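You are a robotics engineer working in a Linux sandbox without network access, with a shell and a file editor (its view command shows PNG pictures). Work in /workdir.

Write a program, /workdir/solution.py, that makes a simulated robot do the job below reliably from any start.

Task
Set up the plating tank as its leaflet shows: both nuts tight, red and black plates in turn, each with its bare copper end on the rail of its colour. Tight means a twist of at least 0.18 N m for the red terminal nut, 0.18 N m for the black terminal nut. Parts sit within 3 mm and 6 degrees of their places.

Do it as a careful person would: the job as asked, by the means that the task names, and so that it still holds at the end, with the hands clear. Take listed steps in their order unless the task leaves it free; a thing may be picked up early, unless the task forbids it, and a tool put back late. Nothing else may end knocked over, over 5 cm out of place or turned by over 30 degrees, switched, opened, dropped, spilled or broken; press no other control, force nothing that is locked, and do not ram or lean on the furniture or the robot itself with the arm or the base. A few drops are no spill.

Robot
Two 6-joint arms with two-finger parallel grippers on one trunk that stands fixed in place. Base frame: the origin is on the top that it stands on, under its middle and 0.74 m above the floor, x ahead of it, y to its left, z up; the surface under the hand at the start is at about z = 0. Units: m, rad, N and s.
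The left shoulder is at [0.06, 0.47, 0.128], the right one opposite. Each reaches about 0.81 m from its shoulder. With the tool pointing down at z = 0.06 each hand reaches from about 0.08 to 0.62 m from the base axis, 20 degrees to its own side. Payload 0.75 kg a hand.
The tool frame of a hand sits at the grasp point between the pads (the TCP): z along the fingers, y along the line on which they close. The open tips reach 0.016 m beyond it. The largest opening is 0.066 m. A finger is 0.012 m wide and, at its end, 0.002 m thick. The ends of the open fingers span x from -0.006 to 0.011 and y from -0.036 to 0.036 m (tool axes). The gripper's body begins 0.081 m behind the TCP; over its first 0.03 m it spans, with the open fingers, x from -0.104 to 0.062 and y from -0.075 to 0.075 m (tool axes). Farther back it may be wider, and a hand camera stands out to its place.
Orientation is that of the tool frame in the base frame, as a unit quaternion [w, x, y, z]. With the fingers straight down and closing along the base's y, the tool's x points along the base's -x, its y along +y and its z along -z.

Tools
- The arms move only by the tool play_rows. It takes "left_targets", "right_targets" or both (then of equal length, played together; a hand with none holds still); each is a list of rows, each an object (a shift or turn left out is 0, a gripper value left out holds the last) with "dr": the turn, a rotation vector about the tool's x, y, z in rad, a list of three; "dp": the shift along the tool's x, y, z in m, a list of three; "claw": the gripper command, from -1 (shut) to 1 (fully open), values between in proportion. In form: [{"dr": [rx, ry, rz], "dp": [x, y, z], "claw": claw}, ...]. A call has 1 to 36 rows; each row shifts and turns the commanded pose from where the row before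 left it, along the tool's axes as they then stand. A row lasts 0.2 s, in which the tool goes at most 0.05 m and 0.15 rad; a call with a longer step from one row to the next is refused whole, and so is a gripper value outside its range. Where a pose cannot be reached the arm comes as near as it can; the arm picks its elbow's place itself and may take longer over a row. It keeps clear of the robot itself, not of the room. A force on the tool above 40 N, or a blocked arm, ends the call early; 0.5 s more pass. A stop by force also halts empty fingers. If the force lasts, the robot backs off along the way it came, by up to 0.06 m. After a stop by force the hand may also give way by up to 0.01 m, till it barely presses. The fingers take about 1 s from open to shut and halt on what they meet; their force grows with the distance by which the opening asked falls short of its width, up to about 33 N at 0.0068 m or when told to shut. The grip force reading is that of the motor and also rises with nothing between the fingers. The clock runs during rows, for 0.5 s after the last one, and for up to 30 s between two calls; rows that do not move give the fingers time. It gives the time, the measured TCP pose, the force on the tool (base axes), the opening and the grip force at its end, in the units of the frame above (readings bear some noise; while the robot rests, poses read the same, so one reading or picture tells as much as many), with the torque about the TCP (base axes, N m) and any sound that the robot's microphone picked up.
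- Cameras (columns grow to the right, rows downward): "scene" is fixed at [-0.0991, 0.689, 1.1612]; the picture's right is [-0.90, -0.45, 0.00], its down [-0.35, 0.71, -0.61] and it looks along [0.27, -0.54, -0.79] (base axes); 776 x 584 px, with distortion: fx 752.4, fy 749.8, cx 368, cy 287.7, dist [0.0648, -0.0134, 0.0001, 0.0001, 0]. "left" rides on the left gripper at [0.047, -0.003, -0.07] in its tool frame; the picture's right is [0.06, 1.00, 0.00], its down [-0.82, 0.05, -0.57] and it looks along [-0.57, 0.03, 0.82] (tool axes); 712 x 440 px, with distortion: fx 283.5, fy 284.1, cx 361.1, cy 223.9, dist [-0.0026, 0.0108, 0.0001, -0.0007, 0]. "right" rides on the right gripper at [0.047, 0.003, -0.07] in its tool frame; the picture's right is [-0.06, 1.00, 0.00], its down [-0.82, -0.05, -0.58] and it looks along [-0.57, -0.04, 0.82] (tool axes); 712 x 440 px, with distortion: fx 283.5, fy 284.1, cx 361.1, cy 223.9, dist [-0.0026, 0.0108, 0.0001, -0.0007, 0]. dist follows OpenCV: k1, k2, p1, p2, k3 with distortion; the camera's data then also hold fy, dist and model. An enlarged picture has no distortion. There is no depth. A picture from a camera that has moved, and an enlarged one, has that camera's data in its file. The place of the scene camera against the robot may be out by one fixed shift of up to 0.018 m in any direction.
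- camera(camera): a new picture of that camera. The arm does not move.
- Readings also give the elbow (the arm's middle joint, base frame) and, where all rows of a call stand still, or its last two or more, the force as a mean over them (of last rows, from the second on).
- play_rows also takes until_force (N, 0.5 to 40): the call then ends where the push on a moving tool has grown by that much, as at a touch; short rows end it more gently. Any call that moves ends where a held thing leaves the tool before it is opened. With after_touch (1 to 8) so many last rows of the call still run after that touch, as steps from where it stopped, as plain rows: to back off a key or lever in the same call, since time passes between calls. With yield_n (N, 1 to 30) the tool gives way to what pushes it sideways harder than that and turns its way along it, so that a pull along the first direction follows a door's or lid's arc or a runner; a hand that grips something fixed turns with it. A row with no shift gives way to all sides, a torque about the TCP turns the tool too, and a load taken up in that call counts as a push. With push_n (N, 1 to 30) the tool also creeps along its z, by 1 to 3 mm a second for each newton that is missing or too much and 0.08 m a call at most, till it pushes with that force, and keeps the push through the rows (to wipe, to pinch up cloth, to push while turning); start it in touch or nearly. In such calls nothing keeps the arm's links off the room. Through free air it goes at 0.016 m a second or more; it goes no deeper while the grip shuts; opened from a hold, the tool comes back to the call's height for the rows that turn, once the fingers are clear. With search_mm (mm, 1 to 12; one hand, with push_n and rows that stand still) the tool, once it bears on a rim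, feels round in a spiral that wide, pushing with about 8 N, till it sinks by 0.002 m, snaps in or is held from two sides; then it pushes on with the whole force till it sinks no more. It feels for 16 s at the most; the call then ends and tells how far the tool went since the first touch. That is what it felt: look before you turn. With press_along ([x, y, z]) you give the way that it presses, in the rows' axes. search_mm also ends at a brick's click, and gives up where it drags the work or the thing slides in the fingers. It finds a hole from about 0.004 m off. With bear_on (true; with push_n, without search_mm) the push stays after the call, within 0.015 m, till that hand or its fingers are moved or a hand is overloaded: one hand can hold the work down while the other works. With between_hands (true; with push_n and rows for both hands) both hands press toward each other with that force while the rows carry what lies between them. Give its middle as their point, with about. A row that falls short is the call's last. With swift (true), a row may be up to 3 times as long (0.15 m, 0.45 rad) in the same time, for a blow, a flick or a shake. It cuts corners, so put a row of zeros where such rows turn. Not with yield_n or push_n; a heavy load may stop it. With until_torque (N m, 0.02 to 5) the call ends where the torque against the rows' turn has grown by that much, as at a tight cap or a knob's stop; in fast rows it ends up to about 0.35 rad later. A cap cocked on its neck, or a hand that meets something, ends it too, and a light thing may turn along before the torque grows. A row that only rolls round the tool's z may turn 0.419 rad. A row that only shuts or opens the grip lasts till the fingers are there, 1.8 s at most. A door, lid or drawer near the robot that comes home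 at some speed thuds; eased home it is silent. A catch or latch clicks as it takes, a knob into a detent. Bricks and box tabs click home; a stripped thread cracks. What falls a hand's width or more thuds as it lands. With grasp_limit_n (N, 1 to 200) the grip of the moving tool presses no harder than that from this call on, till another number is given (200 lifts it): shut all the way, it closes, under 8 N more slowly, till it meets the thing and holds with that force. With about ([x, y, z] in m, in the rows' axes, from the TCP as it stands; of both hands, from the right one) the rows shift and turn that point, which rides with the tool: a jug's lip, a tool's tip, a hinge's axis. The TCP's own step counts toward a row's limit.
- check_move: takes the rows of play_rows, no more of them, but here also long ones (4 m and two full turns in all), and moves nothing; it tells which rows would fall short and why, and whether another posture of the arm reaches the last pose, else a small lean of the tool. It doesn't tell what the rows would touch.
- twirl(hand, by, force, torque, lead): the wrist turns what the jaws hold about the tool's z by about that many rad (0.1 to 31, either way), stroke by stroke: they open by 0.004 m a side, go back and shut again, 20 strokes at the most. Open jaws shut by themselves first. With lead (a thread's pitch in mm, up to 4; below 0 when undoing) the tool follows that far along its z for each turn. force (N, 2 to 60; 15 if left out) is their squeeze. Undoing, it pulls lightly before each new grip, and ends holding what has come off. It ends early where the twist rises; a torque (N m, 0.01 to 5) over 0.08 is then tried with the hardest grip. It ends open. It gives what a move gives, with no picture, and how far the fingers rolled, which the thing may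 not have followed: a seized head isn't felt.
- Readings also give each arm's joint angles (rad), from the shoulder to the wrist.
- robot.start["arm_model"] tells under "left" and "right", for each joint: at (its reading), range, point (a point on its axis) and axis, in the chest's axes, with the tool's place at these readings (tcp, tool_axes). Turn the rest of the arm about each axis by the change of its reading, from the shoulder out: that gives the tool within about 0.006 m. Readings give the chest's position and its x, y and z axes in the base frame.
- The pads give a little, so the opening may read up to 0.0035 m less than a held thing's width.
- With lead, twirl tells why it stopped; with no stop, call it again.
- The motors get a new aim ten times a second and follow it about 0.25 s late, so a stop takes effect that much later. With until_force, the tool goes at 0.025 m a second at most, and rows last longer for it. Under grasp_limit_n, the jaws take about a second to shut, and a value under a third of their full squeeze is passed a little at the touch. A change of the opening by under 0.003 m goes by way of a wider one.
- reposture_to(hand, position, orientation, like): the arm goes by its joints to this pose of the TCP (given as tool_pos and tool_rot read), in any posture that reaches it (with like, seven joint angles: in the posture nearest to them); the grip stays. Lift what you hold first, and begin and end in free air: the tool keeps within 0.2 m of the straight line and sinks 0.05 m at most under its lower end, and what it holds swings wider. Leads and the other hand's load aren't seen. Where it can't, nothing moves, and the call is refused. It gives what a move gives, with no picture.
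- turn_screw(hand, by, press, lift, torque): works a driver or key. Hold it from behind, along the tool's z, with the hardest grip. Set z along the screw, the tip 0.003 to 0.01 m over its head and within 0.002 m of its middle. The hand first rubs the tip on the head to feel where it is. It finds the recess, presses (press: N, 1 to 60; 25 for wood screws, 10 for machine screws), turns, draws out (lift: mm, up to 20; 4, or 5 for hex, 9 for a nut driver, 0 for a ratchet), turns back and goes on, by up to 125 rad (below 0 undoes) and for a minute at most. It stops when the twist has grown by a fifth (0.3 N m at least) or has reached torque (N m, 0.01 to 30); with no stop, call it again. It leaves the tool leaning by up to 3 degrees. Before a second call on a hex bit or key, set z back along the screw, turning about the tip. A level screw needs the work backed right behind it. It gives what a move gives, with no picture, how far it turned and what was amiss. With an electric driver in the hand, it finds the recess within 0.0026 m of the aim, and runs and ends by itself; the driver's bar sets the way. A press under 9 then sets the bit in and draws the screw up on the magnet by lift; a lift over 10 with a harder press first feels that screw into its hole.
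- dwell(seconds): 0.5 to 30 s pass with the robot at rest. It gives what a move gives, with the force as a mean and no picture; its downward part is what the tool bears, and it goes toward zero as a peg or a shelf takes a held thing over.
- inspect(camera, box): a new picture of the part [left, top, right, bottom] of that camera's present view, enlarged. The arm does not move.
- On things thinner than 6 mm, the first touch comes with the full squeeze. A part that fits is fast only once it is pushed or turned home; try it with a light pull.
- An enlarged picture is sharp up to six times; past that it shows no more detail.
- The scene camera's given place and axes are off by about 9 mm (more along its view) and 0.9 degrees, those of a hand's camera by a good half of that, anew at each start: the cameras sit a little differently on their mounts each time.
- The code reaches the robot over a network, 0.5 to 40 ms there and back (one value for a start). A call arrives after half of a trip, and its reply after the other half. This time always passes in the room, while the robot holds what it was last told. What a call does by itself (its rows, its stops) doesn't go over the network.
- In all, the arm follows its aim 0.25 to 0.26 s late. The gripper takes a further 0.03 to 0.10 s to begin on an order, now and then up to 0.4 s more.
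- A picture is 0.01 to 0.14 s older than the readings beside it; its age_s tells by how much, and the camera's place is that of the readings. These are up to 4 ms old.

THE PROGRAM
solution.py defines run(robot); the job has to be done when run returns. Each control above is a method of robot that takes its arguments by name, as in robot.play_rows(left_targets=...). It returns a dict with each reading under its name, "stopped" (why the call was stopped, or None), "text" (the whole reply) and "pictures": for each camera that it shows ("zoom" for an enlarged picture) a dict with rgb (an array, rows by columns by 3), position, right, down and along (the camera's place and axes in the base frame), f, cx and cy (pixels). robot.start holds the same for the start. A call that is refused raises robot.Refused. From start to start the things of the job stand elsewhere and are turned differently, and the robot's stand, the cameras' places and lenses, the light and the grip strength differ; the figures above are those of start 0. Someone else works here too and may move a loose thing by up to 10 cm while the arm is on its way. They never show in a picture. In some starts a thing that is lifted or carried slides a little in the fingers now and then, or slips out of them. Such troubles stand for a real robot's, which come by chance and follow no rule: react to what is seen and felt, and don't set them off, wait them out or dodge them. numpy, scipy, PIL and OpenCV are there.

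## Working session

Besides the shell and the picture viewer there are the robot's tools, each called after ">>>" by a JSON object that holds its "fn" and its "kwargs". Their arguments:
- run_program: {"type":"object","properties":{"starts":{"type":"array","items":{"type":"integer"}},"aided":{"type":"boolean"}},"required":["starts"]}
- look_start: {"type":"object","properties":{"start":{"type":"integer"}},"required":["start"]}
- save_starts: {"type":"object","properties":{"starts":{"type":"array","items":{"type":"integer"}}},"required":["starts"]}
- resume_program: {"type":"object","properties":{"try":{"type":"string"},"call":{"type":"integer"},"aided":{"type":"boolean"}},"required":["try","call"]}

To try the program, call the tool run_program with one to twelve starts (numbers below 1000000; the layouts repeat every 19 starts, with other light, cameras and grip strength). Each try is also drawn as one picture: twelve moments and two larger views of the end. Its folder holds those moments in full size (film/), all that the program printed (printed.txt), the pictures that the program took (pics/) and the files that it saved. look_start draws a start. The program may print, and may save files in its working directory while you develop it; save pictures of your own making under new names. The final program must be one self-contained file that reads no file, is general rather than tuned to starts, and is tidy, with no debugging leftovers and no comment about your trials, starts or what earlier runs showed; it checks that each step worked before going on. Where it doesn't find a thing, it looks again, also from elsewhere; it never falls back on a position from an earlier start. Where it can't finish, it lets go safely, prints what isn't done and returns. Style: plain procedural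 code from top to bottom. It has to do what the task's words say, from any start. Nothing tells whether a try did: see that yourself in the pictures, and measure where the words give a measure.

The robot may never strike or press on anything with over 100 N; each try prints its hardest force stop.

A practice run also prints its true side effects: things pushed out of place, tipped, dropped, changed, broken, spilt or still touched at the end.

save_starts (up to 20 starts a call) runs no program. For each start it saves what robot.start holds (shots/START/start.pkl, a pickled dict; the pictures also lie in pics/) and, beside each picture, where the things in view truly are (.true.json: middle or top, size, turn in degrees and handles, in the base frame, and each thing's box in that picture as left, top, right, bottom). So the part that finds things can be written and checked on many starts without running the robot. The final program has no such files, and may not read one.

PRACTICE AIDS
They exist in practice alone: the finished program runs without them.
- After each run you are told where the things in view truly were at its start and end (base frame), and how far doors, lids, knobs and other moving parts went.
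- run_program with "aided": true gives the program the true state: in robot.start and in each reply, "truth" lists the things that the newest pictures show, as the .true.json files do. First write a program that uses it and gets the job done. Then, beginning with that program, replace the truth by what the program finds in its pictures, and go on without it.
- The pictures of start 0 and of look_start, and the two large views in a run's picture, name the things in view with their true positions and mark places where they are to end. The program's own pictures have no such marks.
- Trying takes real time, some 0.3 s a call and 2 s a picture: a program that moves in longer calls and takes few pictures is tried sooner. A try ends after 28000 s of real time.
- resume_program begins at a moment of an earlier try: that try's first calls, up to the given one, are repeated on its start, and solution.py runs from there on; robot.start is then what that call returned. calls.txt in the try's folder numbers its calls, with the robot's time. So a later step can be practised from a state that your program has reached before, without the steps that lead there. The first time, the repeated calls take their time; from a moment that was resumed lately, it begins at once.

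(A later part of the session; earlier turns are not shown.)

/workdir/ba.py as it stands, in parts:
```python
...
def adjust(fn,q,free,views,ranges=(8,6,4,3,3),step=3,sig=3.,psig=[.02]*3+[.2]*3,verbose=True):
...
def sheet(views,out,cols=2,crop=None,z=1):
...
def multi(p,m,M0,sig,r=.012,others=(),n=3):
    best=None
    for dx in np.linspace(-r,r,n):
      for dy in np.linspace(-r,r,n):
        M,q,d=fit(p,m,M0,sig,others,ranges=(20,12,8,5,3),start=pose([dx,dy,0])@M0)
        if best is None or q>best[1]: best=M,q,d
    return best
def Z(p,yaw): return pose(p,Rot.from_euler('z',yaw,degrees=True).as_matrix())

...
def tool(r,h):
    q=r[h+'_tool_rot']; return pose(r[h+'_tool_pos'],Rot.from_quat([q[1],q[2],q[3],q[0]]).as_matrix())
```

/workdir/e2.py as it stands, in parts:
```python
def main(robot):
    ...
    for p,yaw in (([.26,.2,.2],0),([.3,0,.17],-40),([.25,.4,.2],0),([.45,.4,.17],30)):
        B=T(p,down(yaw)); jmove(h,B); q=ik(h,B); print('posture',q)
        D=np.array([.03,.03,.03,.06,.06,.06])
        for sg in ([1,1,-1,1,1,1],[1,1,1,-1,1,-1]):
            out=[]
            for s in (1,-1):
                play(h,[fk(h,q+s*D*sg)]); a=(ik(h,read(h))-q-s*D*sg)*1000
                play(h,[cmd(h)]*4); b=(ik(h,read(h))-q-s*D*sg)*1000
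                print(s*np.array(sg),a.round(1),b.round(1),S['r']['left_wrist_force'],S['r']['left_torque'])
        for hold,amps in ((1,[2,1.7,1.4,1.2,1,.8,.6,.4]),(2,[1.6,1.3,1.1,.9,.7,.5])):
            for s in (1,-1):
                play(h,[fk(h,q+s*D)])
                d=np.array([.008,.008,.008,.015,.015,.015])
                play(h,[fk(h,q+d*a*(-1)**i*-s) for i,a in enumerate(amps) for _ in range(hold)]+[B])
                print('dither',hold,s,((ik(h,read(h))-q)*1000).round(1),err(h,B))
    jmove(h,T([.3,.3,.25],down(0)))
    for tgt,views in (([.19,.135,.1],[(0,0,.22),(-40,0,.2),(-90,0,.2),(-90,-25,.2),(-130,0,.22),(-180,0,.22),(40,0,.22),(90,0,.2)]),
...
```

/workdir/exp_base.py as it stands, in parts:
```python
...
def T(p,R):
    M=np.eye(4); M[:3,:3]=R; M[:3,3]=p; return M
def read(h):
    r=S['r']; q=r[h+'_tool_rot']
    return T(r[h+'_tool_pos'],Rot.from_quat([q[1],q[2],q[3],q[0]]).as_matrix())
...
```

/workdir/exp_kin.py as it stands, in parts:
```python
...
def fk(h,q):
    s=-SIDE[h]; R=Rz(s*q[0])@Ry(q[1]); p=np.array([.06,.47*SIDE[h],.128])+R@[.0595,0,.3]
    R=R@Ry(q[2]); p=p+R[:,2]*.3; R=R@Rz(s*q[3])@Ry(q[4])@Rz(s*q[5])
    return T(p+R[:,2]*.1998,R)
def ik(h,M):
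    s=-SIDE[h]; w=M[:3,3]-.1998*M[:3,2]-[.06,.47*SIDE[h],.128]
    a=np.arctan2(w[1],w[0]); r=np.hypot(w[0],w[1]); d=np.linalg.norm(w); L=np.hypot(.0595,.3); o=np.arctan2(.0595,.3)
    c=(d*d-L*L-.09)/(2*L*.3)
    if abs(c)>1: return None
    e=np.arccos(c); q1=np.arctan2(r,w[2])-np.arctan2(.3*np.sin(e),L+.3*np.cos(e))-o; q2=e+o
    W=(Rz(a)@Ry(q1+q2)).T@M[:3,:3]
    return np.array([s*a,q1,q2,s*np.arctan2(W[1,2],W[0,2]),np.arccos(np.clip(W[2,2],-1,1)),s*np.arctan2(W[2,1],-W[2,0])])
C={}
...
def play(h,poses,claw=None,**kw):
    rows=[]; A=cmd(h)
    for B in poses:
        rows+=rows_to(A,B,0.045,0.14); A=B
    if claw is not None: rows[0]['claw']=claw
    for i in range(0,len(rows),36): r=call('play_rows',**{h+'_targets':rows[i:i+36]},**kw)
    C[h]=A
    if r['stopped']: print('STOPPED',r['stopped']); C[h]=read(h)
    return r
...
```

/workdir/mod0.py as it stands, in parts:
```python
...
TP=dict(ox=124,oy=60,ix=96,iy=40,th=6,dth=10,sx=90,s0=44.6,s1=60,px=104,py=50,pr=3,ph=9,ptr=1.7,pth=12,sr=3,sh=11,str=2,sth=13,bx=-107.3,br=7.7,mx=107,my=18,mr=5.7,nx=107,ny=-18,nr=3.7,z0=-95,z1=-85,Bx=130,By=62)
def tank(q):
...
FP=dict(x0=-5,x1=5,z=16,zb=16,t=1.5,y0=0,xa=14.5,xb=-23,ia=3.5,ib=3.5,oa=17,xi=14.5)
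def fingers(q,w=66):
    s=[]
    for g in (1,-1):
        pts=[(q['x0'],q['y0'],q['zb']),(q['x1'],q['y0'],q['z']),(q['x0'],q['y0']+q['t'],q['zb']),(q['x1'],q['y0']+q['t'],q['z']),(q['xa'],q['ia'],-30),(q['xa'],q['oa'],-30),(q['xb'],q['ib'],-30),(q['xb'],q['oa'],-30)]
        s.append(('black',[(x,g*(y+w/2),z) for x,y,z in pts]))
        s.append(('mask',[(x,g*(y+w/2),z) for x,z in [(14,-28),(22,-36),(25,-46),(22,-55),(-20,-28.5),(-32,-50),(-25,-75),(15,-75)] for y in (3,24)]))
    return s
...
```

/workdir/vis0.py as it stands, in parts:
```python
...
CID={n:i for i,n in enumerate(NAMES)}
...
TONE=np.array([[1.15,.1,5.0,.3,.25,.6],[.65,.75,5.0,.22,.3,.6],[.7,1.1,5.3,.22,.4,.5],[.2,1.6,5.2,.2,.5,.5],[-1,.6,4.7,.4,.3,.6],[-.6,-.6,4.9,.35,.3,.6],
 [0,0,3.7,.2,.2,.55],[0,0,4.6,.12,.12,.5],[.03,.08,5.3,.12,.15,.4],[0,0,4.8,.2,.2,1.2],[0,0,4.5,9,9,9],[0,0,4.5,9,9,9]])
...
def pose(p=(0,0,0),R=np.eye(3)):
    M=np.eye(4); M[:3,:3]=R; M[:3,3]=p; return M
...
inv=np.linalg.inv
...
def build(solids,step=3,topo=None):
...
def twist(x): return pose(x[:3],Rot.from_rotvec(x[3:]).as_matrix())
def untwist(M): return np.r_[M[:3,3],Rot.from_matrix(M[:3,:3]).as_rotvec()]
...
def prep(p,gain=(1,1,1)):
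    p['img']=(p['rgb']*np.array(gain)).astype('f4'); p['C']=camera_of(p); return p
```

View /workdir/start0/pics/000_scene.png

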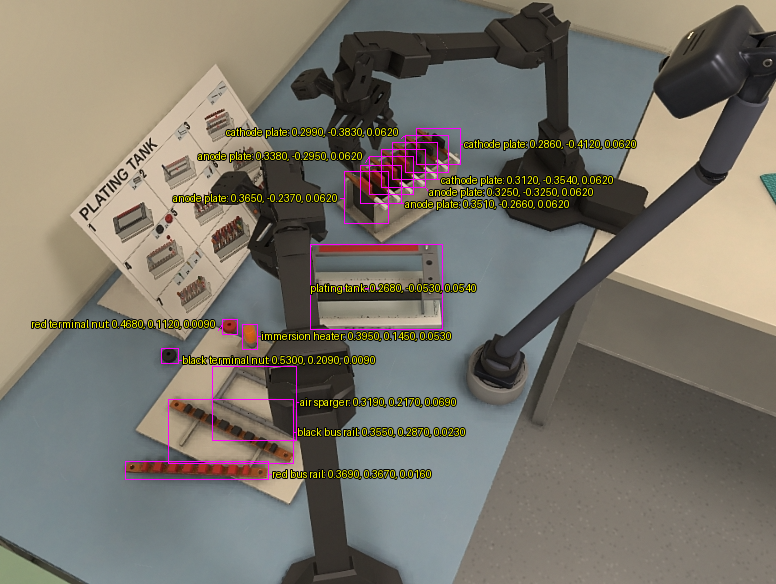

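```bash
cd /workdir; export OMP_NUM_THREADS=1 OPENBLAS_NUM_THREADS=1
cat > fin.py <<'E'
from ba import *
from mod0 import *
import vis0
vis0.TONE[CID['black']]=[0,0,3.9,.3,.3,.7]
TP.update(ox=124,oy=60,ix=96,iy=40,th=7,dth=15.6,sx=90,s0=45.3,s1=60.3,ph=7.2,sh=7.2,ptr=1.75,str=1.75,pth=12.4,sth=12.4,bx=-107,z1=-81.5)
FP.update(x0=-1.9,x1=8.1,z=17.5,zb=17.5,t=1.75,y0=0,xa=17.5,xb=-19.1,ia=4.8,ib=4.8,oa=22.5)
E
cat > t7.py <<'E'
from fin import *
import sys
out={}
for s in (11,30):
    D=pickle.load(open(f'runs/008_start{s}/data.pkl','rb'))
    W=Z([.244,0,.0955],-82); mt=build(tank(TP),3); mf=build(fingers(FP,66),2)
    V=[]; 
    for h in ('left','right'):
        F=[]
        for hh,tag,p,r,c in D:
            if hh!=h or tag!='A': continue
            prep(p); M0=inv(p['C'])@tool(r,h); M,q,d=multi(p,mf,M0,[.004]*3+[.008]*3,.003); F.append((q,M,M0,p))
        F.sort(key=lambda f:-f[0]); Mf=F[0][1]
        Vs=[dict(p=f[3],M=Mf.copy(),M0=f[2],kw=dict(w=66),g=h) for f in F]
        adjust(fingers,FP,['t'],Vs,ranges=(6,4,3),step=2,psig=[.003]*3+[.008]*3); Mf=Vs[0]['M']
        print(h,np.round([f[0] for f in F],2),(inv(Mf)[:3,3]-inv(F[0][2])[:3,3])*1000)
        for hh,tag,p,r,c in D:
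            if hh!=h: continue
            prep(p); M0=inv(p['C'])@W; M,q,d=multi(p,mt,M0,[.02]*3+[.08]*3,.016,[(mf,Mf)],5)
            V.append(dict(h=h,tag=tag,p=p,r=r,c=c,M=M,q=q,d=d,Mf=Mf))
            E=W@inv(M)@Mf; A=tool(r,h)
            print(h,tag,round(q,2),np.array(r[h+'_joint angles']).round(2),((E[:3,3]-A[:3,3])*1000).round(1),Rot.from_matrix(E[:3,:3]@A[:3,:3].T).as_rotvec(degrees=True).round(2))
    sheet(V[:12],f'v/a{s}.png',3)
    for v in V: v['p']={k:x for k,x in v['p'].items() if k not in('rgb','img')}
    out[s]=V
pickle.dump(out,open('v/kin.pkl','wb'))
E
time python t7.py
```

```text
median|r| 0.068 inl 0.99
t=1.84(0.09)
left [1.   1.   1.   1.   0.99 0.99 0.99 0.98 0.98 0.98 0.96 0.93 0.9 ] [ 0.4392  1.5061 -0.1939]
left A 0.97 [1.16 0.21 0.   1.4  0.   1.52 1.16] [-3.2  6.2  3.9] [-0.83  4.18  1.56]
left A 0.95 [1.17 0.19 0.   1.37 0.   1.6  0.38] [-3.2  6.4  4.3] [-0.91  4.28  1.33]
left A 0.99 [ 1.16  0.2   0.    1.41  0.    1.52 -0.41] [-2.6  6.   4.2] [-0.71  4.5   1.56]
left A 0.99 [ 1.12  0.2   0.    1.4   0.12  1.32 -0.47] [-2.   6.8  4.9] [-1.09  4.36  1.27]
left A 0.98 [ 1.1   0.22  0.    1.46  0.27  1.   -0.57] [1.5 7.3 5.7] [-1.14  4.58  1.2 ]
left A 0.98 [ 1.27  0.22  0.    1.48 -0.11  1.02  0.25] [0.7 9.  0.9] [-0.39  4.4   2.03]
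left A 0.99 [1.09 0.14 0.   1.58 0.22 1.05 2.57] [0.4 5.5 5.4] [-0.89  4.37  1.73]
left A 0.83 [ 1.17  0.27  0.    1.23 -0.    1.64  2.74] [-14.2   9.6   1.9] [-1.45 -0.73  0.36]
left A 0.98 [1.17 0.25 0.   1.4  0.   1.5  1.95] [-2.9  6.5  4.1] [-0.93  4.05  1.59]
left A 0.81 [0.93 0.47 0.   1.   0.37 1.92 1.01] [-0.1  3.7 10.1] [-1.43  3.68  0.36]
left A 0.97 [ 1.44  0.13  0.    1.52 -0.35  1.46  1.48] [-2.3 10.  -0.5] [0.16 4.17 2.2 ]
left A 1.0 [ 1.14  0.16  0.    1.52 -0.    1.46 -1.83] [-2.8  5.4  3.9] [-0.53  4.53  1.79]
left A 0.99 [ 1.16  0.4   0.    1.1   0.    1.64 -1.11] [-1.9  7.1  4. ] [-0.58  4.58  1.09]
left C 0.98 [ 1.16  0.32  0.    1.31  0.    1.52 -0.44] [-2.   6.6  4.5] [-0.79  4.53  1.72]
left C 0.99 [1.16 0.32 0.   1.31 0.   1.52 0.35] [-2.2  6.1  4.3] [-0.87  4.43  1.68]
left C 0.98 [1.16 0.32 0.   1.31 0.   1.52 1.15] [-2.3  6.   4.2] [-0.86  4.04  1.6 ]
left C 0.99 [1.16 0.32 0.   1.31 0.   1.52 1.95] [-2.6  6.6  4.4] [-0.82  4.01  1.67]
left C 0.77 [1.16 0.32 0.   1.31 0.   1.52 2.75] [-8.5  6.2  3.9] [-0.55  0.58  1.27]
left B01 0.98 [1.16 0.32 0.   1.31 0.   1.52 1.16] [-2.4  6.2  4.3] [-0.83  4.08  1.68]
left B0-1 0.99 [1.16 0.32 0.   1.31 0.   1.52 1.16] [-2.7  6.2  4.4] [-0.91  4.15  1.61]
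left B11 0.99 [1.16 0.33 0.   1.31 0.   1.52 1.15] [-2.7  6.3  4.3] [-0.89  4.08  1.69]
left B1-1 0.98 [1.16 0.3  0.   1.32 0.   1.51 1.15] [-2.8  6.1  4. ] [-0.9   4.16  1.57]
left B21 0.98 [1.16 0.3  0.   1.32 0.   1.52 1.16] [-2.7  6.3  3.9] [-0.91  4.14  1.65]
left B2-1 0.98 [1.16 0.31 0.   1.31 0.   1.52 1.16] [-2.6  6.4  4.1] [-0.93  4.14  1.61]
left B31 0.98 [1.16 0.31 0.   1.31 0.   1.52 1.16] [-2.7  6.3  4.2] [-0.93  4.09  1.6 ]
left B3-1 0.98 [ 1.16  0.31  0.    1.31 -0.    1.52  1.16] [-2.6  6.4  4.4] [-0.99  4.19  1.59]
left B41 0.99 [1.16 0.31 0.   1.31 0.   1.52 1.16] [-2.5  6.2  4.2] [-0.88  4.17  1.6 ]
left B4-1 0.98 [1.16 0.31 0.   1.31 0.   1.51 1.16] [-2.4  6.5  4.1] [-0.83  4.1   1.62]
left B51 0.98 [1.16 0.31 0.   1.31 0.   1.52 1.16] [-2.6  6.3  4.2] [-0.86  4.08  1.55]
left B5-1 0.98 [1.16 0.31 0.   1.31 0.   1.52 1.14] [-2.5  6.4  4.2] [-0.94  4.15  1.58]
median|r| 0.052 inl 0.99
t=1.81(0.09)
right [1.   1.   1.   1.   0.99 0.99 0.98 0.98 0.98 0.98 0.97 0.96 0.68] [ 2.5449  4.7985 -2.8212]
right A 0.72 [ 1.12  0.25  0.    1.35 -0.    1.53  1.12] [ -1.1 -19.    2.1] [1.04 0.83 1.81]
right A 0.98 [ 1.12  0.23  0.    1.33 -0.    1.6   0.34] [-3.7  0.8  1.8] [1.63 1.21 2.09]
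right A 0.93 [ 1.11  0.25  0.    1.36 -0.    1.53 -0.46] [-3.4  0.6  2.1] [1.47 1.43 2.13]
right A 0.99 [ 1.11  0.21  0.    1.39  0.11  1.32 -0.47] [-3.  -0.2  3.1] [1.49 0.75 1.91]
right A 0.99 [ 1.14  0.21  0.    1.5   0.25  0.98 -0.52] [-1.5 -0.5  4.2] [1.31 0.11 1.48]
right A 0.96 [ 1.3   0.21  0.    1.51 -0.14  1.02  0.3 ] [-2.7 -1.3  2.2] [0.82 0.86 1.82]
right A 0.99 [1.09 0.15 0.   1.57 0.22 1.05 2.57] [-2.2  0.5  3.9] [ 1.19 -0.08  1.4 ]
right A 0.99 [ 1.12  0.31  0.    1.18 -0.    1.65  2.69] [-3.2  1.2  2.1] [1.23 1.07 2.27]
right A 0.96 [ 1.12  0.28  0.    1.36 -0.    1.5   1.9 ] [-3.6  0.9  2.2] [1.38 0.97 1.97]
right A 0.61 [0.89 0.53 0.   0.9  0.36 1.97 0.99] [-1.5 10.4  2.4] [-1.34  1.03  2.94]
right A 0.97 [ 1.39  0.14  0.    1.52 -0.35  1.44  1.43] [-4.5 -0.3 -0. ] [0.22 1.59 1.9 ]
right A 0.98 [ 1.08  0.2   0.    1.46 -0.01  1.48 -1.88] [-2.9  1.2  1.9] [1.18 1.39 1.86]
right A 0.99 [ 1.15  0.41  0.    1.09 -0.    1.64 -1.13] [-3.   0.6  2.3] [1.24 1.56 2.18]
right C 0.97 [ 1.16  0.32  0.    1.32 -0.01  1.52 -0.44] [-3.4  0.6  2.2] [1.46 1.46 1.96]
right C 0.98 [ 1.16  0.32  0.    1.32 -0.01  1.52  0.35] [-3.5  0.5  2. ] [1.58 1.41 2.02]
right C 0.64 [ 1.16  0.32  0.    1.32 -0.01  1.52  1.15] [ -1.9 -10.5   2.2] [-0.28  0.98  1.87]
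right C 0.99 [ 1.16  0.32  0.    1.32 -0.    1.51  1.95] [-3.7  1.2  2. ] [1.34 1.08 1.96]
right C 0.98 [ 1.16  0.32  0.    1.32 -0.    1.52  2.75] [-3.2  1.   1.9] [1.12 1.18 1.98]
median|r| 0.072 inl 0.99
t=1.41(0.08)
left [0.98 0.98 0.96 0.96 0.96 0.96 0.54 0.53 0.52 0.47 0.41 0.34 0.32] [ 8.7818 -2.0804 -0.855 ]
left A 0.94 [1.16 0.21 0.   1.4  0.   1.52 1.16] [-3.1  5.9  4.7] [-0.85  4.33  1.46]
left A 0.93 [ 1.16  0.19  0.    1.38 -0.    1.59  0.39] [-3.2  6.   4.8] [-0.84  4.44  1.35]
left A 0.97 [ 1.16  0.21  0.    1.41 -0.    1.52 -0.41] [-3.   6.2  5. ] [-0.49  4.44  1.53]
left A 0.97 [ 1.12  0.2   0.    1.41  0.11  1.32 -0.47] [-1.3  6.7  5. ] [-0.87  4.66  1.29]
left A 0.98 [ 1.11  0.22  0.    1.46  0.26  1.   -0.56] [1.3 7.2 5.7] [-0.97  4.51  1.21]
left A 0.96 [ 1.27  0.23  0.    1.48 -0.12  1.02  0.26] [0.7 9.7 1.1] [-0.41  4.47  1.96]
left A 0.98 [1.1  0.14 0.   1.58 0.22 1.05 2.58] [0.7 5.4 5.8] [-0.94  4.41  1.66]
left A 0.97 [1.16 0.28 0.   1.23 0.   1.64 2.73] [-1.5  6.4  4.6] [-0.63  4.57  1.15]
left A 0.97 [ 1.16  0.25  0.    1.4  -0.    1.5   1.96] [-3.   6.   4.3] [-0.87  4.07  1.59]
left A 0.96 [0.93 0.46 0.   1.01 0.37 1.92 1.01] [0.9 6.2 9.8] [-1.91  4.17  0.52]
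left A 0.91 [ 1.44  0.12  0.    1.53 -0.35  1.45  1.48] [-2.4  9.1  0.9] [0.3  4.41 2.36]
left A 0.98 [ 1.14  0.16  0.    1.51 -0.01  1.47 -1.83] [-2.7  5.7  4. ] [-0.49  4.39  1.73]
left A 0.98 [ 1.17  0.4   0.    1.1  -0.    1.64 -1.11] [-1.8  7.2  4.5] [-0.45  4.34  1.04]
left C 0.95 [ 1.16  0.32  0.    1.32 -0.    1.52 -0.44] [-2.8  6.4  5. ] [-0.37  4.22  1.7 ]
left C 0.96 [ 1.16  0.32  0.    1.31 -0.    1.52  0.35] [-2.5  6.5  4.6] [-0.8   4.51  1.62]
left C 0.97 [ 1.16  0.32  0.    1.31 -0.    1.52  1.15] [-2.4  6.3  4.6] [-0.8   4.3   1.57]
left C 0.97 [ 1.16  0.32  0.    1.32 -0.    1.52  1.95] [-2.6  6.   4.4] [-0.78  4.06  1.63]
left C 0.64 [ 1.16  0.32  0.    1.32 -0.    1.52  2.75] [-11.    9.7   4. ] [ 0.98 -0.23  1.96]
left B01 0.96 [ 1.16  0.32  0.    1.32 -0.    1.52  1.16] [-2.7  6.   4.6] [-0.79  4.31  1.57]
left B0-1 0.96 [ 1.16  0.31  0.    1.32 -0.    1.52  1.16] [-2.7  6.1  4.6] [-0.83  4.29  1.6 ]
left B11 0.95 [ 1.16  0.32  0.    1.32 -0.    1.52  1.16] [-2.4  6.   4.8] [-0.89  4.25  1.64]
left B1-1 0.94 [ 1.16  0.3   0.    1.32 -0.    1.52  1.16] [-2.4  6.2  4.4] [-0.86  4.33  1.54]
left B21 0.95 [ 1.16  0.3   0.    1.33 -0.    1.52  1.16] [-2.6  6.3  4.4] [-0.92  4.33  1.58]
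left B2-1 0.96 [ 1.16  0.3   0.    1.32 -0.    1.52  1.16] [-2.3  6.5  4.4] [-0.81  4.25  1.52]
left B31 0.96 [ 1.16  0.3   0.    1.32 -0.    1.52  1.16] [-2.2  6.1  4.5] [-0.85  4.35  1.54]
left B3-1 0.96 [ 1.16  0.3   0.    1.32 -0.    1.52  1.16] [-2.7  6.1  4.7] [-0.88  4.31  1.53]
left B41 0.95 [ 1.16  0.3   0.    1.32 -0.    1.52  1.16] [-2.5  6.   4.6] [-0.87  4.31  1.54]
left B4-1 0.96 [ 1.16  0.3   0.    1.32 -0.    1.52  1.16] [-2.5  6.3  4.5] [-0.82  4.3   1.54]
left B51 0.95 [ 1.16  0.3   0.    1.32 -0.    1.52  1.17] [-2.5  6.4  4.4] [-0.9   4.37  1.5 ]
left B5-1 0.95 [ 1.16  0.3   0.    1.32 -0.    1.52  1.15] [-2.5  6.3  4.4] [-0.92  4.39  1.53]
median|r| 0.066 inl 0.99
t=1.72(0.09)
right [1.   1.   1.   0.99 0.99 0.99 0.99 0.99 0.99 0.98 0.97 0.97 0.95] [1.7812 0.8615 0.2712]
right A 0.97 [ 1.13  0.25  0.    1.35 -0.01  1.53  1.13] [-3.6  0.8  2.2] [1.44 1.18 1.98]
right A 0.97 [ 1.13  0.23  0.    1.32 -0.01  1.61  0.34] [-3.6  0.7  2. ] [1.55 1.32 2.1 ]
right A 0.98 [ 1.11  0.24  0.    1.36 -0.01  1.54 -0.46] [-3.5  0.5  2. ] [1.37 1.28 2.01]
right A 0.95 [ 1.11  0.21  0.    1.4   0.1   1.32 -0.47] [-2.8 -0.1  3.2] [1.5  0.88 2.02]
right A 0.99 [ 1.14  0.21  0.    1.51  0.24  0.96 -0.52] [-1.6 -0.6  4.1] [1.39 0.07 1.42]
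right A 0.93 [ 1.31  0.21  0.    1.51 -0.14  1.02  0.3 ] [-2.9 -1.4  2.2] [0.7  0.78 1.78]
right A 0.98 [1.09 0.15 0.   1.57 0.21 1.05 2.58] [-2.   0.2  4. ] [ 1.25 -0.12  1.31]
right A 0.98 [ 1.12  0.31  0.    1.18 -0.01  1.66  2.68] [-3.7  1.   2.2] [1.2  1.02 2.22]
right A 0.95 [ 1.12  0.29  0.    1.36 -0.01  1.51  1.91] [-3.4  1.1  2.3] [1.39 1.12 1.91]
right A 0.99 [0.89 0.53 0.   0.9  0.36 1.97 0.98] [-0.9  0.9  3.2] [2.78 1.16 1.84]
right A 0.96 [ 1.39  0.14  0.    1.52 -0.35  1.44  1.43] [-4.6 -0.3  0. ] [0.15 1.55 1.94]
right A 0.97 [ 1.08  0.21  0.    1.46 -0.01  1.48 -1.89] [-3.1  1.1  2. ] [1.22 1.36 1.87]
right A 0.99 [ 1.15  0.41  0.    1.1  -0.01  1.64 -1.12] [-2.9  0.6  2.1] [1.24 1.48 2.2 ]
right C 0.94 [ 1.16  0.32  0.    1.32 -0.01  1.51 -0.44] [-3.6  0.5  2.1] [1.4  1.45 1.96]
right C 0.95 [ 1.16  0.32  0.    1.32 -0.01  1.52  0.35] [-3.4  0.5  1.9] [1.52 1.38 1.9 ]
right C 0.98 [ 1.16  0.32  0.    1.32 -0.01  1.52  1.15] [-3.6  0.8  2. ] [1.51 1.18 1.9 ]
right C 0.97 [ 1.16  0.32  0.    1.32 -0.01  1.52  1.95] [-3.8  1.4  2. ] [1.3  1.12 1.89]
right C 0.99 [ 1.16  0.32  0.    1.32 -0.01  1.52  2.75] [-5.5  1.5  1.7] [ 0.92 -0.05  2.18]
real	3m39.297s
user	3m38.374s
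sys	0m0.552s
```

```bash
cd /workdir; export OMP_NUM_THREADS=1 OPENBLAS_NUM_THREADS=1
cat > t8.py <<'E'
from fin import *
from scipy.optimize import least_squares
SIDE={'left':1.,'right':-1.}
def Rz(a): c,s=np.cos(a),np.sin(a); return np.array([[c,-s,0],[s,c,0],[0,0,1.]])
def Ry(a): c,s=np.cos(a),np.sin(a); return np.array([[c,0,s],[0,1.,0],[-s,0,c]])
def chain(h,q,dl=np.zeros(3)):
    s=-SIDE[h]; p0=np.array([.06,.47*SIDE[h],.128]); ax=[];pt=[]
    R=Rz(s*q[0]); ax+=[np.array([0,0,s]),R[:,1]]; pt+=[p0,p0]
    R=R@Ry(q[1]); p=p0+R@[.0595,0,.3+dl[0]]; ax.append(R[:,1]); pt.append(p); e=p
    R=R@Ry(q[2]); p=p+R[:,2]*(.3+dl[1]); ax.append(s*R[:,2]); pt.append(p)
    R=R@Rz(s*q[3]); ax.append(R[:,1]); pt.append(p); R=R@Ry(q[4]); ax.append(s*R[:,2]); pt.append(p); R=R@Rz(s*q[5])
    return pose(p+R[:,2]*(.1998+dl[2]),R),np.array(ax),np.array(pt)
def torque(h,q):
    M,ax,pt=chain(h,q); masses=[(1,.8,(pt[1]+pt[2])/2),(2,.75,(pt[2]+pt[3])/2),(4,.75,pt[3]+M[:3,2]*.09)]
    return np.array([sum(np.cross(c-pt[j],[0,0,-9.8*m])@ax[j] for k,m,c in masses if k>=j) for j in range(6)])
K=pickle.load(open('v/kin.pkl','rb'))
import sys
sys.path.insert(0,'.')
exec(open('exp_kin.py').read().split('C={}')[0].replace('T(p+','pose(p+'))
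def run(s,use):
    V=[v for v in K[s] if v['q']>.9 and v['tag'][0]!='B' and not (v['h']=='right' and v['tag']=='C' and v['r']['right_joint angles'][-1]>2.7 and s==30)]
    for v in V: v['j']=ik(v['h'],tool(v['r'],v['h'])); v['t']=torque(v['h'],v['j'])
    sig=dict(off=[.03]*6,gain=[.01]*6,flex=[.02]*6,base=[.003]*3+[.01]*3,cam=[.003]*3+[.01]*3,dl=[.002]*3,sin=[.02]*6,cos=[.02]*6)
    n=sum(len(sig[k]) for k in use); S=np.r_[[.001,.001,.0005,.01],np.concatenate([sig[k] for k in use]*2)]
    def unpack(x,h):
        x=x[4:][n*(h=='right'):][:n]; o={k:np.zeros(len(sig[k])) for k in sig}; i=0
        for k in use: o[k]=x[i:i+len(sig[k])]; i+=len(sig[k])
        return o
    def res(x,pr=1):
        W=Z([.244+x[0],x[1],.0955+x[2]],-82+np.degrees(x[3])); R=[]
        for v in V:
            o=unpack(x,v['h']); q=v['j']; A=twist(o['base'])@chain(v['h'],q+o['off']+o['gain']*q+o['flex']*v['t']+o['sin']*np.sin(q)+o['cos']*np.cos(q),o['dl'])[0]@twist(o['cam'])
            E=inv(A)@W@inv(v['M'])@v['Mf']; u=untwist(E); R.append(np.r_[u[:3]/.0003,u[3:]/.002])
        return np.r_[np.ravel(R),x/S] if pr else np.array(R)*([.3]*3+[.1146]*3)
    x=least_squares(res,np.zeros(len(S)),x_scale=S,loss='soft_l1').x
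    print(s,use,'rms',np.sqrt((res(x,0)**2).mean(0)).round(2),'tank',x[:4]*1000)
    for h in SIDE: print('  ',h,{k:(v*1000).round(1).tolist() for k,v in unpack(x,h).items() if k in use})
for s in (11,30):
    for use in (['off','cam'],['off','cam','flex'],['off','cam','flex','base'],['off','cam','flex','base','gain','dl']): run(s,use)
print(torque('left',[1.16,.21,0+1.4,0,1.52,0]),torque('left',[1.16,.9,.6,0,1.52,0]))
E
time python t8.py
```

```text
11 ['off', 'cam'] rms [0.24 0.25 0.32 0.1  0.07 0.06] tank [-0.851  -0.2448  1.0331  5.7983]
   left {'off': [-31.0, -12.1, 6.9, 73.2, 25.2, 0.0], 'cam': [0.3, 0.0, -1.6, 4.0, -2.1, -0.0]}
   right {'off': [-5.0, -11.9, 10.6, 30.2, -9.4, -44.3], 'cam': [0.3, 0.0, -1.1, -3.5, -2.5, -2.9]}
11 ['off', 'cam', 'flex'] rms [0.22 0.27 0.2  0.1  0.06 0.06] tank [-1.3264 -0.4751  0.8707  5.3741]
   left {'off': [-30.0, -18.2, 18.3, 73.3, 25.0, 0.6], 'flex': [-0.0, 1.1, -3.5, 2.4, 6.2, -0.0], 'cam': [0.3, 0.0, -1.4, 3.9, -2.3, -0.1]}
   right {'off': [-4.2, -19.4, 30.8, 30.1, -9.5, -43.0], 'flex': [0.0, 1.0, -5.6, 8.6, 10.2, 0.0], 'cam': [0.3, 0.0, -0.6, -3.4, -2.7, -2.8]}
11 ['off', 'cam', 'flex', 'base'] rms [0.18 0.22 0.15 0.08 0.06 0.05] tank [-0.1124 -0.0906  0.0501  3.8587]
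   left {'off': [-26.6, -2.3, -4.0, 71.8, 29.7, 3.2], 'flex': [0.0, 0.1, -1.1, -3.2, 3.7, -0.0], 'base': [0.9, 3.4, -0.6, -1.5, 1.3, -0.8], 'cam': [0.2, 0.1, -1.7, 3.5, -2.1, -0.4]}
   right {'off': [-3.4, -11.0, 16.9, 29.0, -8.7, -41.4], 'flex': [-0.0, 0.2, -3.9, 4.9, 7.9, 0.0], 'base': [0.1, -1.6, -1.3, -2.4, 2.3, -0.6], 'cam': [0.3, -0.0, -0.8, -3.3, -2.6, -2.8]}
11 ['off', 'cam', 'flex', 'base', 'gain', 'dl'] rms [0.18 0.2  0.15 0.08 0.06 0.05] tank [-0.1294 -0.0585  0.0207  3.793 ]
   left {'off': [-27.6, -2.0, -2.2, 72.3, 25.2, 3.5], 'gain': [0.3, 0.7, -1.9, 0.2, 2.6, 0.1], 'flex': [-0.0, -0.1, -0.3, -1.0, 8.1, -0.0], 'base': [1.1, 2.7, -0.2, -1.7, 0.7, -1.8], 'cam': [0.2, 0.1, -1.3, 3.5, -2.2, -0.4], 'dl': [-0.5, -0.3, -0.5]}
   right {'off': [0.0, -2.5, 10.6, 28.9, -6.6, -40.8], 'gain': [-2.8, 4.9, -0.9, -1.3, -1.5, -0.1], 'flex': [-0.0, -1.0, -2.0, 5.1, 3.5, 0.0], 'base': [0.1, -1.7, -0.5, -1.6, 2.0, -0.4], 'cam': [0.3, -0.0, -0.7, -3.3, -2.6, -2.8], 'dl': [-0.3, -0.1, -0.3]}
30 ['off', 'cam'] rms [0.39 0.32 0.44 0.15 0.1  0.05] tank [0.0484 0.0474 1.729  5.8154]
   left {'off': [-33.3, -10.8, 2.9, 73.1, 28.9, -2.1], 'cam': [0.3, -0.2, -2.0, 3.9, 0.3, 0.2]}
   right {'off': [-6.4, -9.5, 7.1, 29.9, -8.3, -45.1], 'cam': [0.3, -0.0, -1.8, -3.2, -1.8, -2.9]}
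30 ['off', 'cam', 'flex'] rms [0.3  0.33 0.33 0.15 0.09 0.05] tank [-0.3412 -0.2276  2.1972  5.4741]
   left {'off': [-32.3, -17.3, 10.9, 73.2, 29.7, -1.5], 'flex': [0.0, 1.2, -2.8, -0.7, 0.5, 0.0], 'cam': [0.3, -0.2, -2.4, 4.0, 0.2, 0.2]}
   right {'off': [-5.9, -16.9, 23.5, 30.0, -8.2, -44.4], 'flex': [0.0, 1.0, -4.5, 2.1, 2.3, 0.0], 'cam': [0.3, -0.0, -2.1, -3.2, -1.9, -2.9]}
30 ['off', 'cam', 'flex', 'base'] rms [0.25 0.24 0.21 0.12 0.1  0.05] tank [-0.0365 -0.1464 -0.0169  2.2696]
   left {'off': [-24.0, 4.8, -15.4, 67.8, 28.6, 0.9], 'flex': [0.0, -0.2, 1.1, -10.1, -1.7, -0.0], 'base': [0.3, 3.8, 1.3, -2.1, 5.7, 2.3], 'cam': [0.3, -0.1, -2.3, 3.2, 0.1, -0.1]}
   right {'off': [-5.1, -4.3, 13.6, 30.3, -7.5, -41.4], 'flex': [0.0, 0.4, -3.6, -1.0, 1.9, -0.0], 'base': [0.1, -1.1, -0.6, 2.7, -1.5, -0.9], 'cam': [0.3, -0.0, -2.1, -3.1, -1.7, -2.8]}
30 ['off', 'cam', 'flex', 'base', 'gain', 'dl'] rms [0.25 0.23 0.21 0.12 0.1  0.05] tank [-0.041  -0.1559 -0.0155  2.3952]
   left {'off': [-23.4, 0.8, -11.1, 67.8, 30.6, 0.8], 'gain': [-0.7, -2.5, 0.5, 2.4, -1.2, 0.3], 'flex': [-0.0, 0.5, -0.3, -6.2, -3.7, 0.0], 'base': [0.3, 3.6, 1.4, -2.1, 5.6, 2.3], 'cam': [0.3, -0.1, -1.8, 3.2, 0.2, -0.1], 'dl': [-0.6, 0.1, -0.7]}
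   right {'off': [-6.4, -0.4, 9.5, 30.4, -6.9, -41.6], 'gain': [0.9, 4.7, -0.5, 0.2, -0.3, 0.2], 'flex': [0.0, -0.6, -2.1, -0.7, 1.1, 0.0], 'base': [0.1, -1.0, -0.8, 2.5, -1.6, -0.8], 'cam': [0.3, -0.0, -1.4, -3.1, -1.7, -2.8], 'dl': [0.1, -0.1, -0.6]}
[ 0.      5.5606  3.3126 -0.      0.0077  0.    ] [0.     8.4438 3.3795 0.     0.0802 0.    ]
real	0m54.544s
user	0m53.526s
sys	0m0.131s
```

```bash
cd /workdir; export OMP_NUM_THREADS=1 OPENBLAS_NUM_THREADS=1
cat > kin0.py <<'E'
from fin import *
exec(open('t8.py').read().split("K=pickle")[0])
exec(open('exp_kin.py').read().split('C={}')[0].replace('T(p+','pose(p+'))
def replay(f):
    L=pickle.load(open(f,'rb')); C={h:tool(L[0][2],h) for h in SIDE}; out=[]; prev={h:ik(h,C[h]) for h in SIDE}
    for name,kw,r in L[1:]:
        if name!='play_rows': continue
        for h in SIDE:
            rows=kw.get(h+'_targets')
            if not rows: continue
            qs=[ik(h,C[h])]
            for row in rows:
                C[h]=C[h]@pose(row.get('dp',[0,0,0]),Rot.from_rotvec(row.get('dr',[0,0,0])).as_matrix()); qs.append(ik(h,C[h]))
            if r['stopped'] or any(q is None for q in qs): return out
            A=tool(r,h); q=ik(h,A); M,ax,pt=chain(h,q); F=np.array(r[h+'_wrist_force']); Tq=np.array(r[h+'_torque'])
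            tau=np.array([ax[j]@(Tq+np.cross(M[:3,3]-pt[j],F)) for j in range(6)])
            out.append(dict(h=h,qs=np.array(qs),q=q,prev=prev[h],lag=qs[-1]-q,tau=tau,g=torque(h,q),t=r['t'],rows=len(rows))); prev[h]=q
    return out
E
cat > t9.py <<'E'
from kin0 import *
import matplotlib; matplotlib.use('Agg'); import matplotlib.pyplot as plt
fig,ax=plt.subplots(3,6,figsize=(20,11))
for k,f in enumerate(['runs/008_start11/log.pkl','runs/008_start30/log.pkl','runs/006_start5/log.pkl']):
    O=replay(f); print(len(O))
    for h,c in (('left','r'),('right','b')):
        o=[x for x in O if x['h']==h]
        if not o: continue
        for j in range(6):
            ax[k,j].plot([x['lag'][j]*1000 for x in o],[x['tau'][j] for x in o],c+'.')
plt.tight_layout(); plt.savefig('v/a.png',dpi=70)
E
python t9.py; ls runs/*/log.pkl
```

```text
runs/005_start5/log.pkl
runs/006_start5/log.pkl
runs/007_start11/log.pkl
runs/008_start11/log.pkl
runs/008_start30/log.pklTraceback (most recent call last):
  File "/workdir/t9.py", line 2, in <module>
    import matplotlib; matplotlib.use('Agg'); import matplotlib.pyplot as plt
    ^^^^^^^^^^^^^^^^^
ModuleNotFoundError: No module named 'matplotlib'
```

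```bash
cd /workdir; export OMP_NUM_THREADS=1 OPENBLAS_NUM_THREADS=1
cat > plot.py <<'E'
import numpy as np, cv2
def scatter(sets,title='',W=330,H=260):
    im=np.full((H,W,3),255,'u1'); X=np.concatenate([s[0] for s in sets]); Y=np.concatenate([s[1] for s in sets])
    x0,x1,y0,y1=X.min(),X.max()+1e-9,Y.min(),Y.max()+1e-9; f=lambda x,y:(int(10+(x-x0)/(x1-x0)*(W-20)),int(H-20-(y-y0)/(y1-y0)*(H-40)))
    cv2.line(im,f(x0,0),f(x1,0),(200,200,200)); cv2.line(im,f(0,y0),f(0,y1),(200,200,200))
    for s,c in zip(sets,[(0,0,255),(255,0,0),(0,150,0),(0,150,255),(150,0,150),(0,0,0)]):
        for x,y in zip(*s): cv2.circle(im,f(x,y),2,c,-1)
    cv2.putText(im,f'{title} y {y0:.2f}..{y1:.2f}',(2,12),0,.4,(0,0,0)); cv2.putText(im,f'x {x0:.2f}..{x1:.2f}',(2,H-4),0,.4,(0,0,0)); cv2.rectangle(im,(0,0),(W-1,H-1),(0,0,0)); return im
def grid(rows,out='v/a.png'): cv2.imwrite(out,np.vstack([np.hstack(r) for r in rows]))
E
cat > t9.py <<'E'
from kin0 import *
from plot import *
rows=[]
for k,f in enumerate(['runs/008_start11/log.pkl','runs/008_start30/log.pkl','runs/006_start5/log.pkl']):
    O=replay(f); print(len(O))
    rows.append([scatter([(np.array([x['lag'][j]*1000 for x in O if x['h']==h]),np.array([x['tau'][j] for x in O if x['h']==h])) for h in SIDE],f'j{j}',280) for j in range(6)])
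grid(rows)
E
python t9.py
```

```text
102
102
147
```

View /workdir/v/a.png

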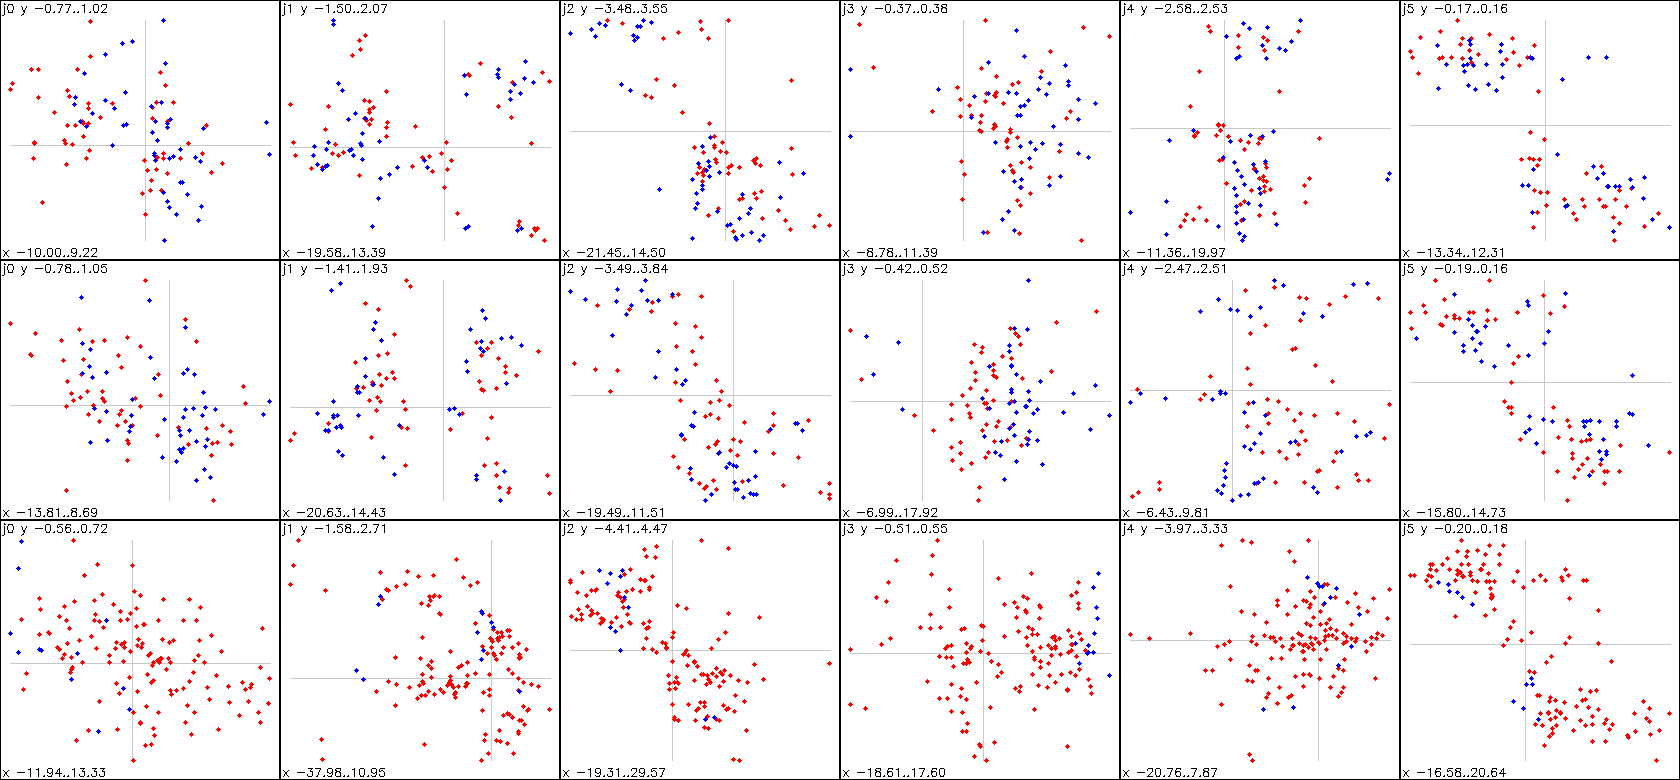

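```bash
cd /workdir; export OMP_NUM_THREADS=1 OPENBLAS_NUM_THREADS=1
cat > t9.py <<'E'
from kin0 import *
from plot import *
from scipy.optimize import least_squares
rows=[]
for k,f in enumerate(['runs/008_start11/log.pkl','runs/008_start30/log.pkl','runs/006_start5/log.pkl']):
    O=replay(f); L=pickle.load(open(f,'rb'))
    for h in SIDE:
        o=[x for x in O if x['h']==h]
        if len(o)<20: continue
        A0=tool(L[0][2],h); d=np.zeros(6)
        for x in o:
            for a,b in zip(x['qs'][:-1],x['qs'][1:]): pass
        hist=[o[0]['qs'][0]]; st=hist[0].copy()
        for x in o:
            for q in x['qs'][1:]: st=np.clip(st,q-.012,q+.012)
            x['dir']=(x['qs'][-1]-st)/.012; x['still']=abs(x['qs'][-1]-x['qs'][0]).max()<1e-3; x['C']=fk(h,x['qs'][-1])
        for still in (True,):
            oo=[x for x in o if x['still']==still]
            if len(oo)<10: continue
            def lag(p): return np.array([ik(h,A0@twist(p[:6])@inv(A0)@x['C'])-x['q'] for x in oo])
            Dr=np.array([x['dir'] for x in oo]); G=np.array([x['g'] for x in oo])
            def res(p): return np.r_[((lag(p)-(p[6:12]+p[18:24]*abs(G))*Dr-p[12:18]*G)*(abs(Dr)>.9)).ravel()/.001,p/.02]
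            p=least_squares(res,np.zeros(24),x_scale=.001,loss='soft_l1').x
            print(f,h,len(oo),'start rot',Rot.from_matrix(A0[:3,:3].T@np.diag([-1.,1,-1])).as_rotvec()*1000,'\n D',p[:6]*1000,'\n b',p[6:12]*1000,'\n s',p[12:18]*1000,'\n bl',p[18:]*1000,'\n rms',np.sqrt((res(p)[:-24].reshape(-1,6)**2).sum(0)/(abs(Dr)>.9).sum(0).clip(1)))
            Lg=lag(p); rows.append([scatter([((G[:,j] if j in(1,2,4) else Dr[:,j])[m],Lg[m,j]*1000) for m in (Dr[:,j]>.9,Dr[:,j]<-.9,abs(Dr[:,j])<=.9)],f'j{j}',280,200) for j in range(6)])
grid(rows)
E
python t9.py
```

```text
runs/008_start11/log.pkl left 34 start rot [ 19.999  -11.9994  -5.9997] 
 D [ 1.2595  0.6243 -2.4288  4.7609 -5.555   1.8579] 
 b [ 4.1308  7.1133 18.4246 -0.0235  0.2141  4.2173] 
 s [-0.     -1.7433  0.0804 -4.2504  0.9117 -0.    ] 
 bl [-0.     -0.0188 -4.6963 12.7748 -4.8414  0.    ] 
 rms [1.5752 4.4713 4.8656 2.2833 3.8619 3.7145]
runs/008_start11/log.pkl right 23 start rot [-15.9995  -9.9997   3.9999] 
 D [  0.4624  -1.5137  -4.0368  -9.981  -10.4741  -0.572 ] 
 b [  3.2297   8.1597 -37.5211   0.9572   0.3227   6.1043] 
 s [  0.      -2.4682  -1.5794   0.2464 -18.2924  -0.    ] 
 bl [-0.      0.3268 13.0725  6.7676 10.2483  0.    ] 
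 rms [1.3396 2.4324 3.4203 1.5084 3.8248 2.6049]
runs/008_start30/log.pkl left 34 start rot [ 17.9992 -13.9994  -5.9997] 
 D [ 2.4393  0.8511 -3.1933  4.0512 -8.0563  5.3244] 
 b [ 3.2854  3.3697  9.7723  0.7222 -0.3193  4.7089] 
 s [ 0.     -2.1835  1.2165  5.1874  5.6545 -0.    ] 
 bl [ 0.      0.6694 -2.1707  5.3963  7.2664  0.    ] 
 rms [4.5221 3.1882 4.5239 2.4601 3.3429 3.1982]
runs/008_start30/log.pkl right 23 start rot [-13.9995 -13.9995   3.9999] 
 D [ -0.1297  -1.2026  -3.964   -4.9153 -11.488    0.1649] 
 b [  3.2699   1.6298 -27.9409   0.5021   0.745    5.9891] 
 s [ -0.      -2.1322  -1.5236  -3.1948 -11.4641  -0.    ] 
 bl [-0.      1.2458  9.6201  7.1259 -4.4298  0.    ] 
 rms [2.6007 2.3599 3.9231 2.1502 2.6825 4.6855]
runs/006_start5/log.pkl left 42 start rot [  9.9998 -13.9997  -2.    ] 
 D [  0.3659   1.2869  -4.8938   8.1038 -14.9724   0.7775] 
 b [ 3.9063  2.1558 -3.1511 -0.4792  1.3892  6.6876] 
 s [  0.      -3.4852  -2.8974 -33.4871  -2.7909  -0.    ] 
 bl [ 0.      1.4202  3.0529 16.0787 -6.3542  0.    ] 
 rms [2.2294 2.1659 3.9465 1.4803 3.113  3.1584]
```

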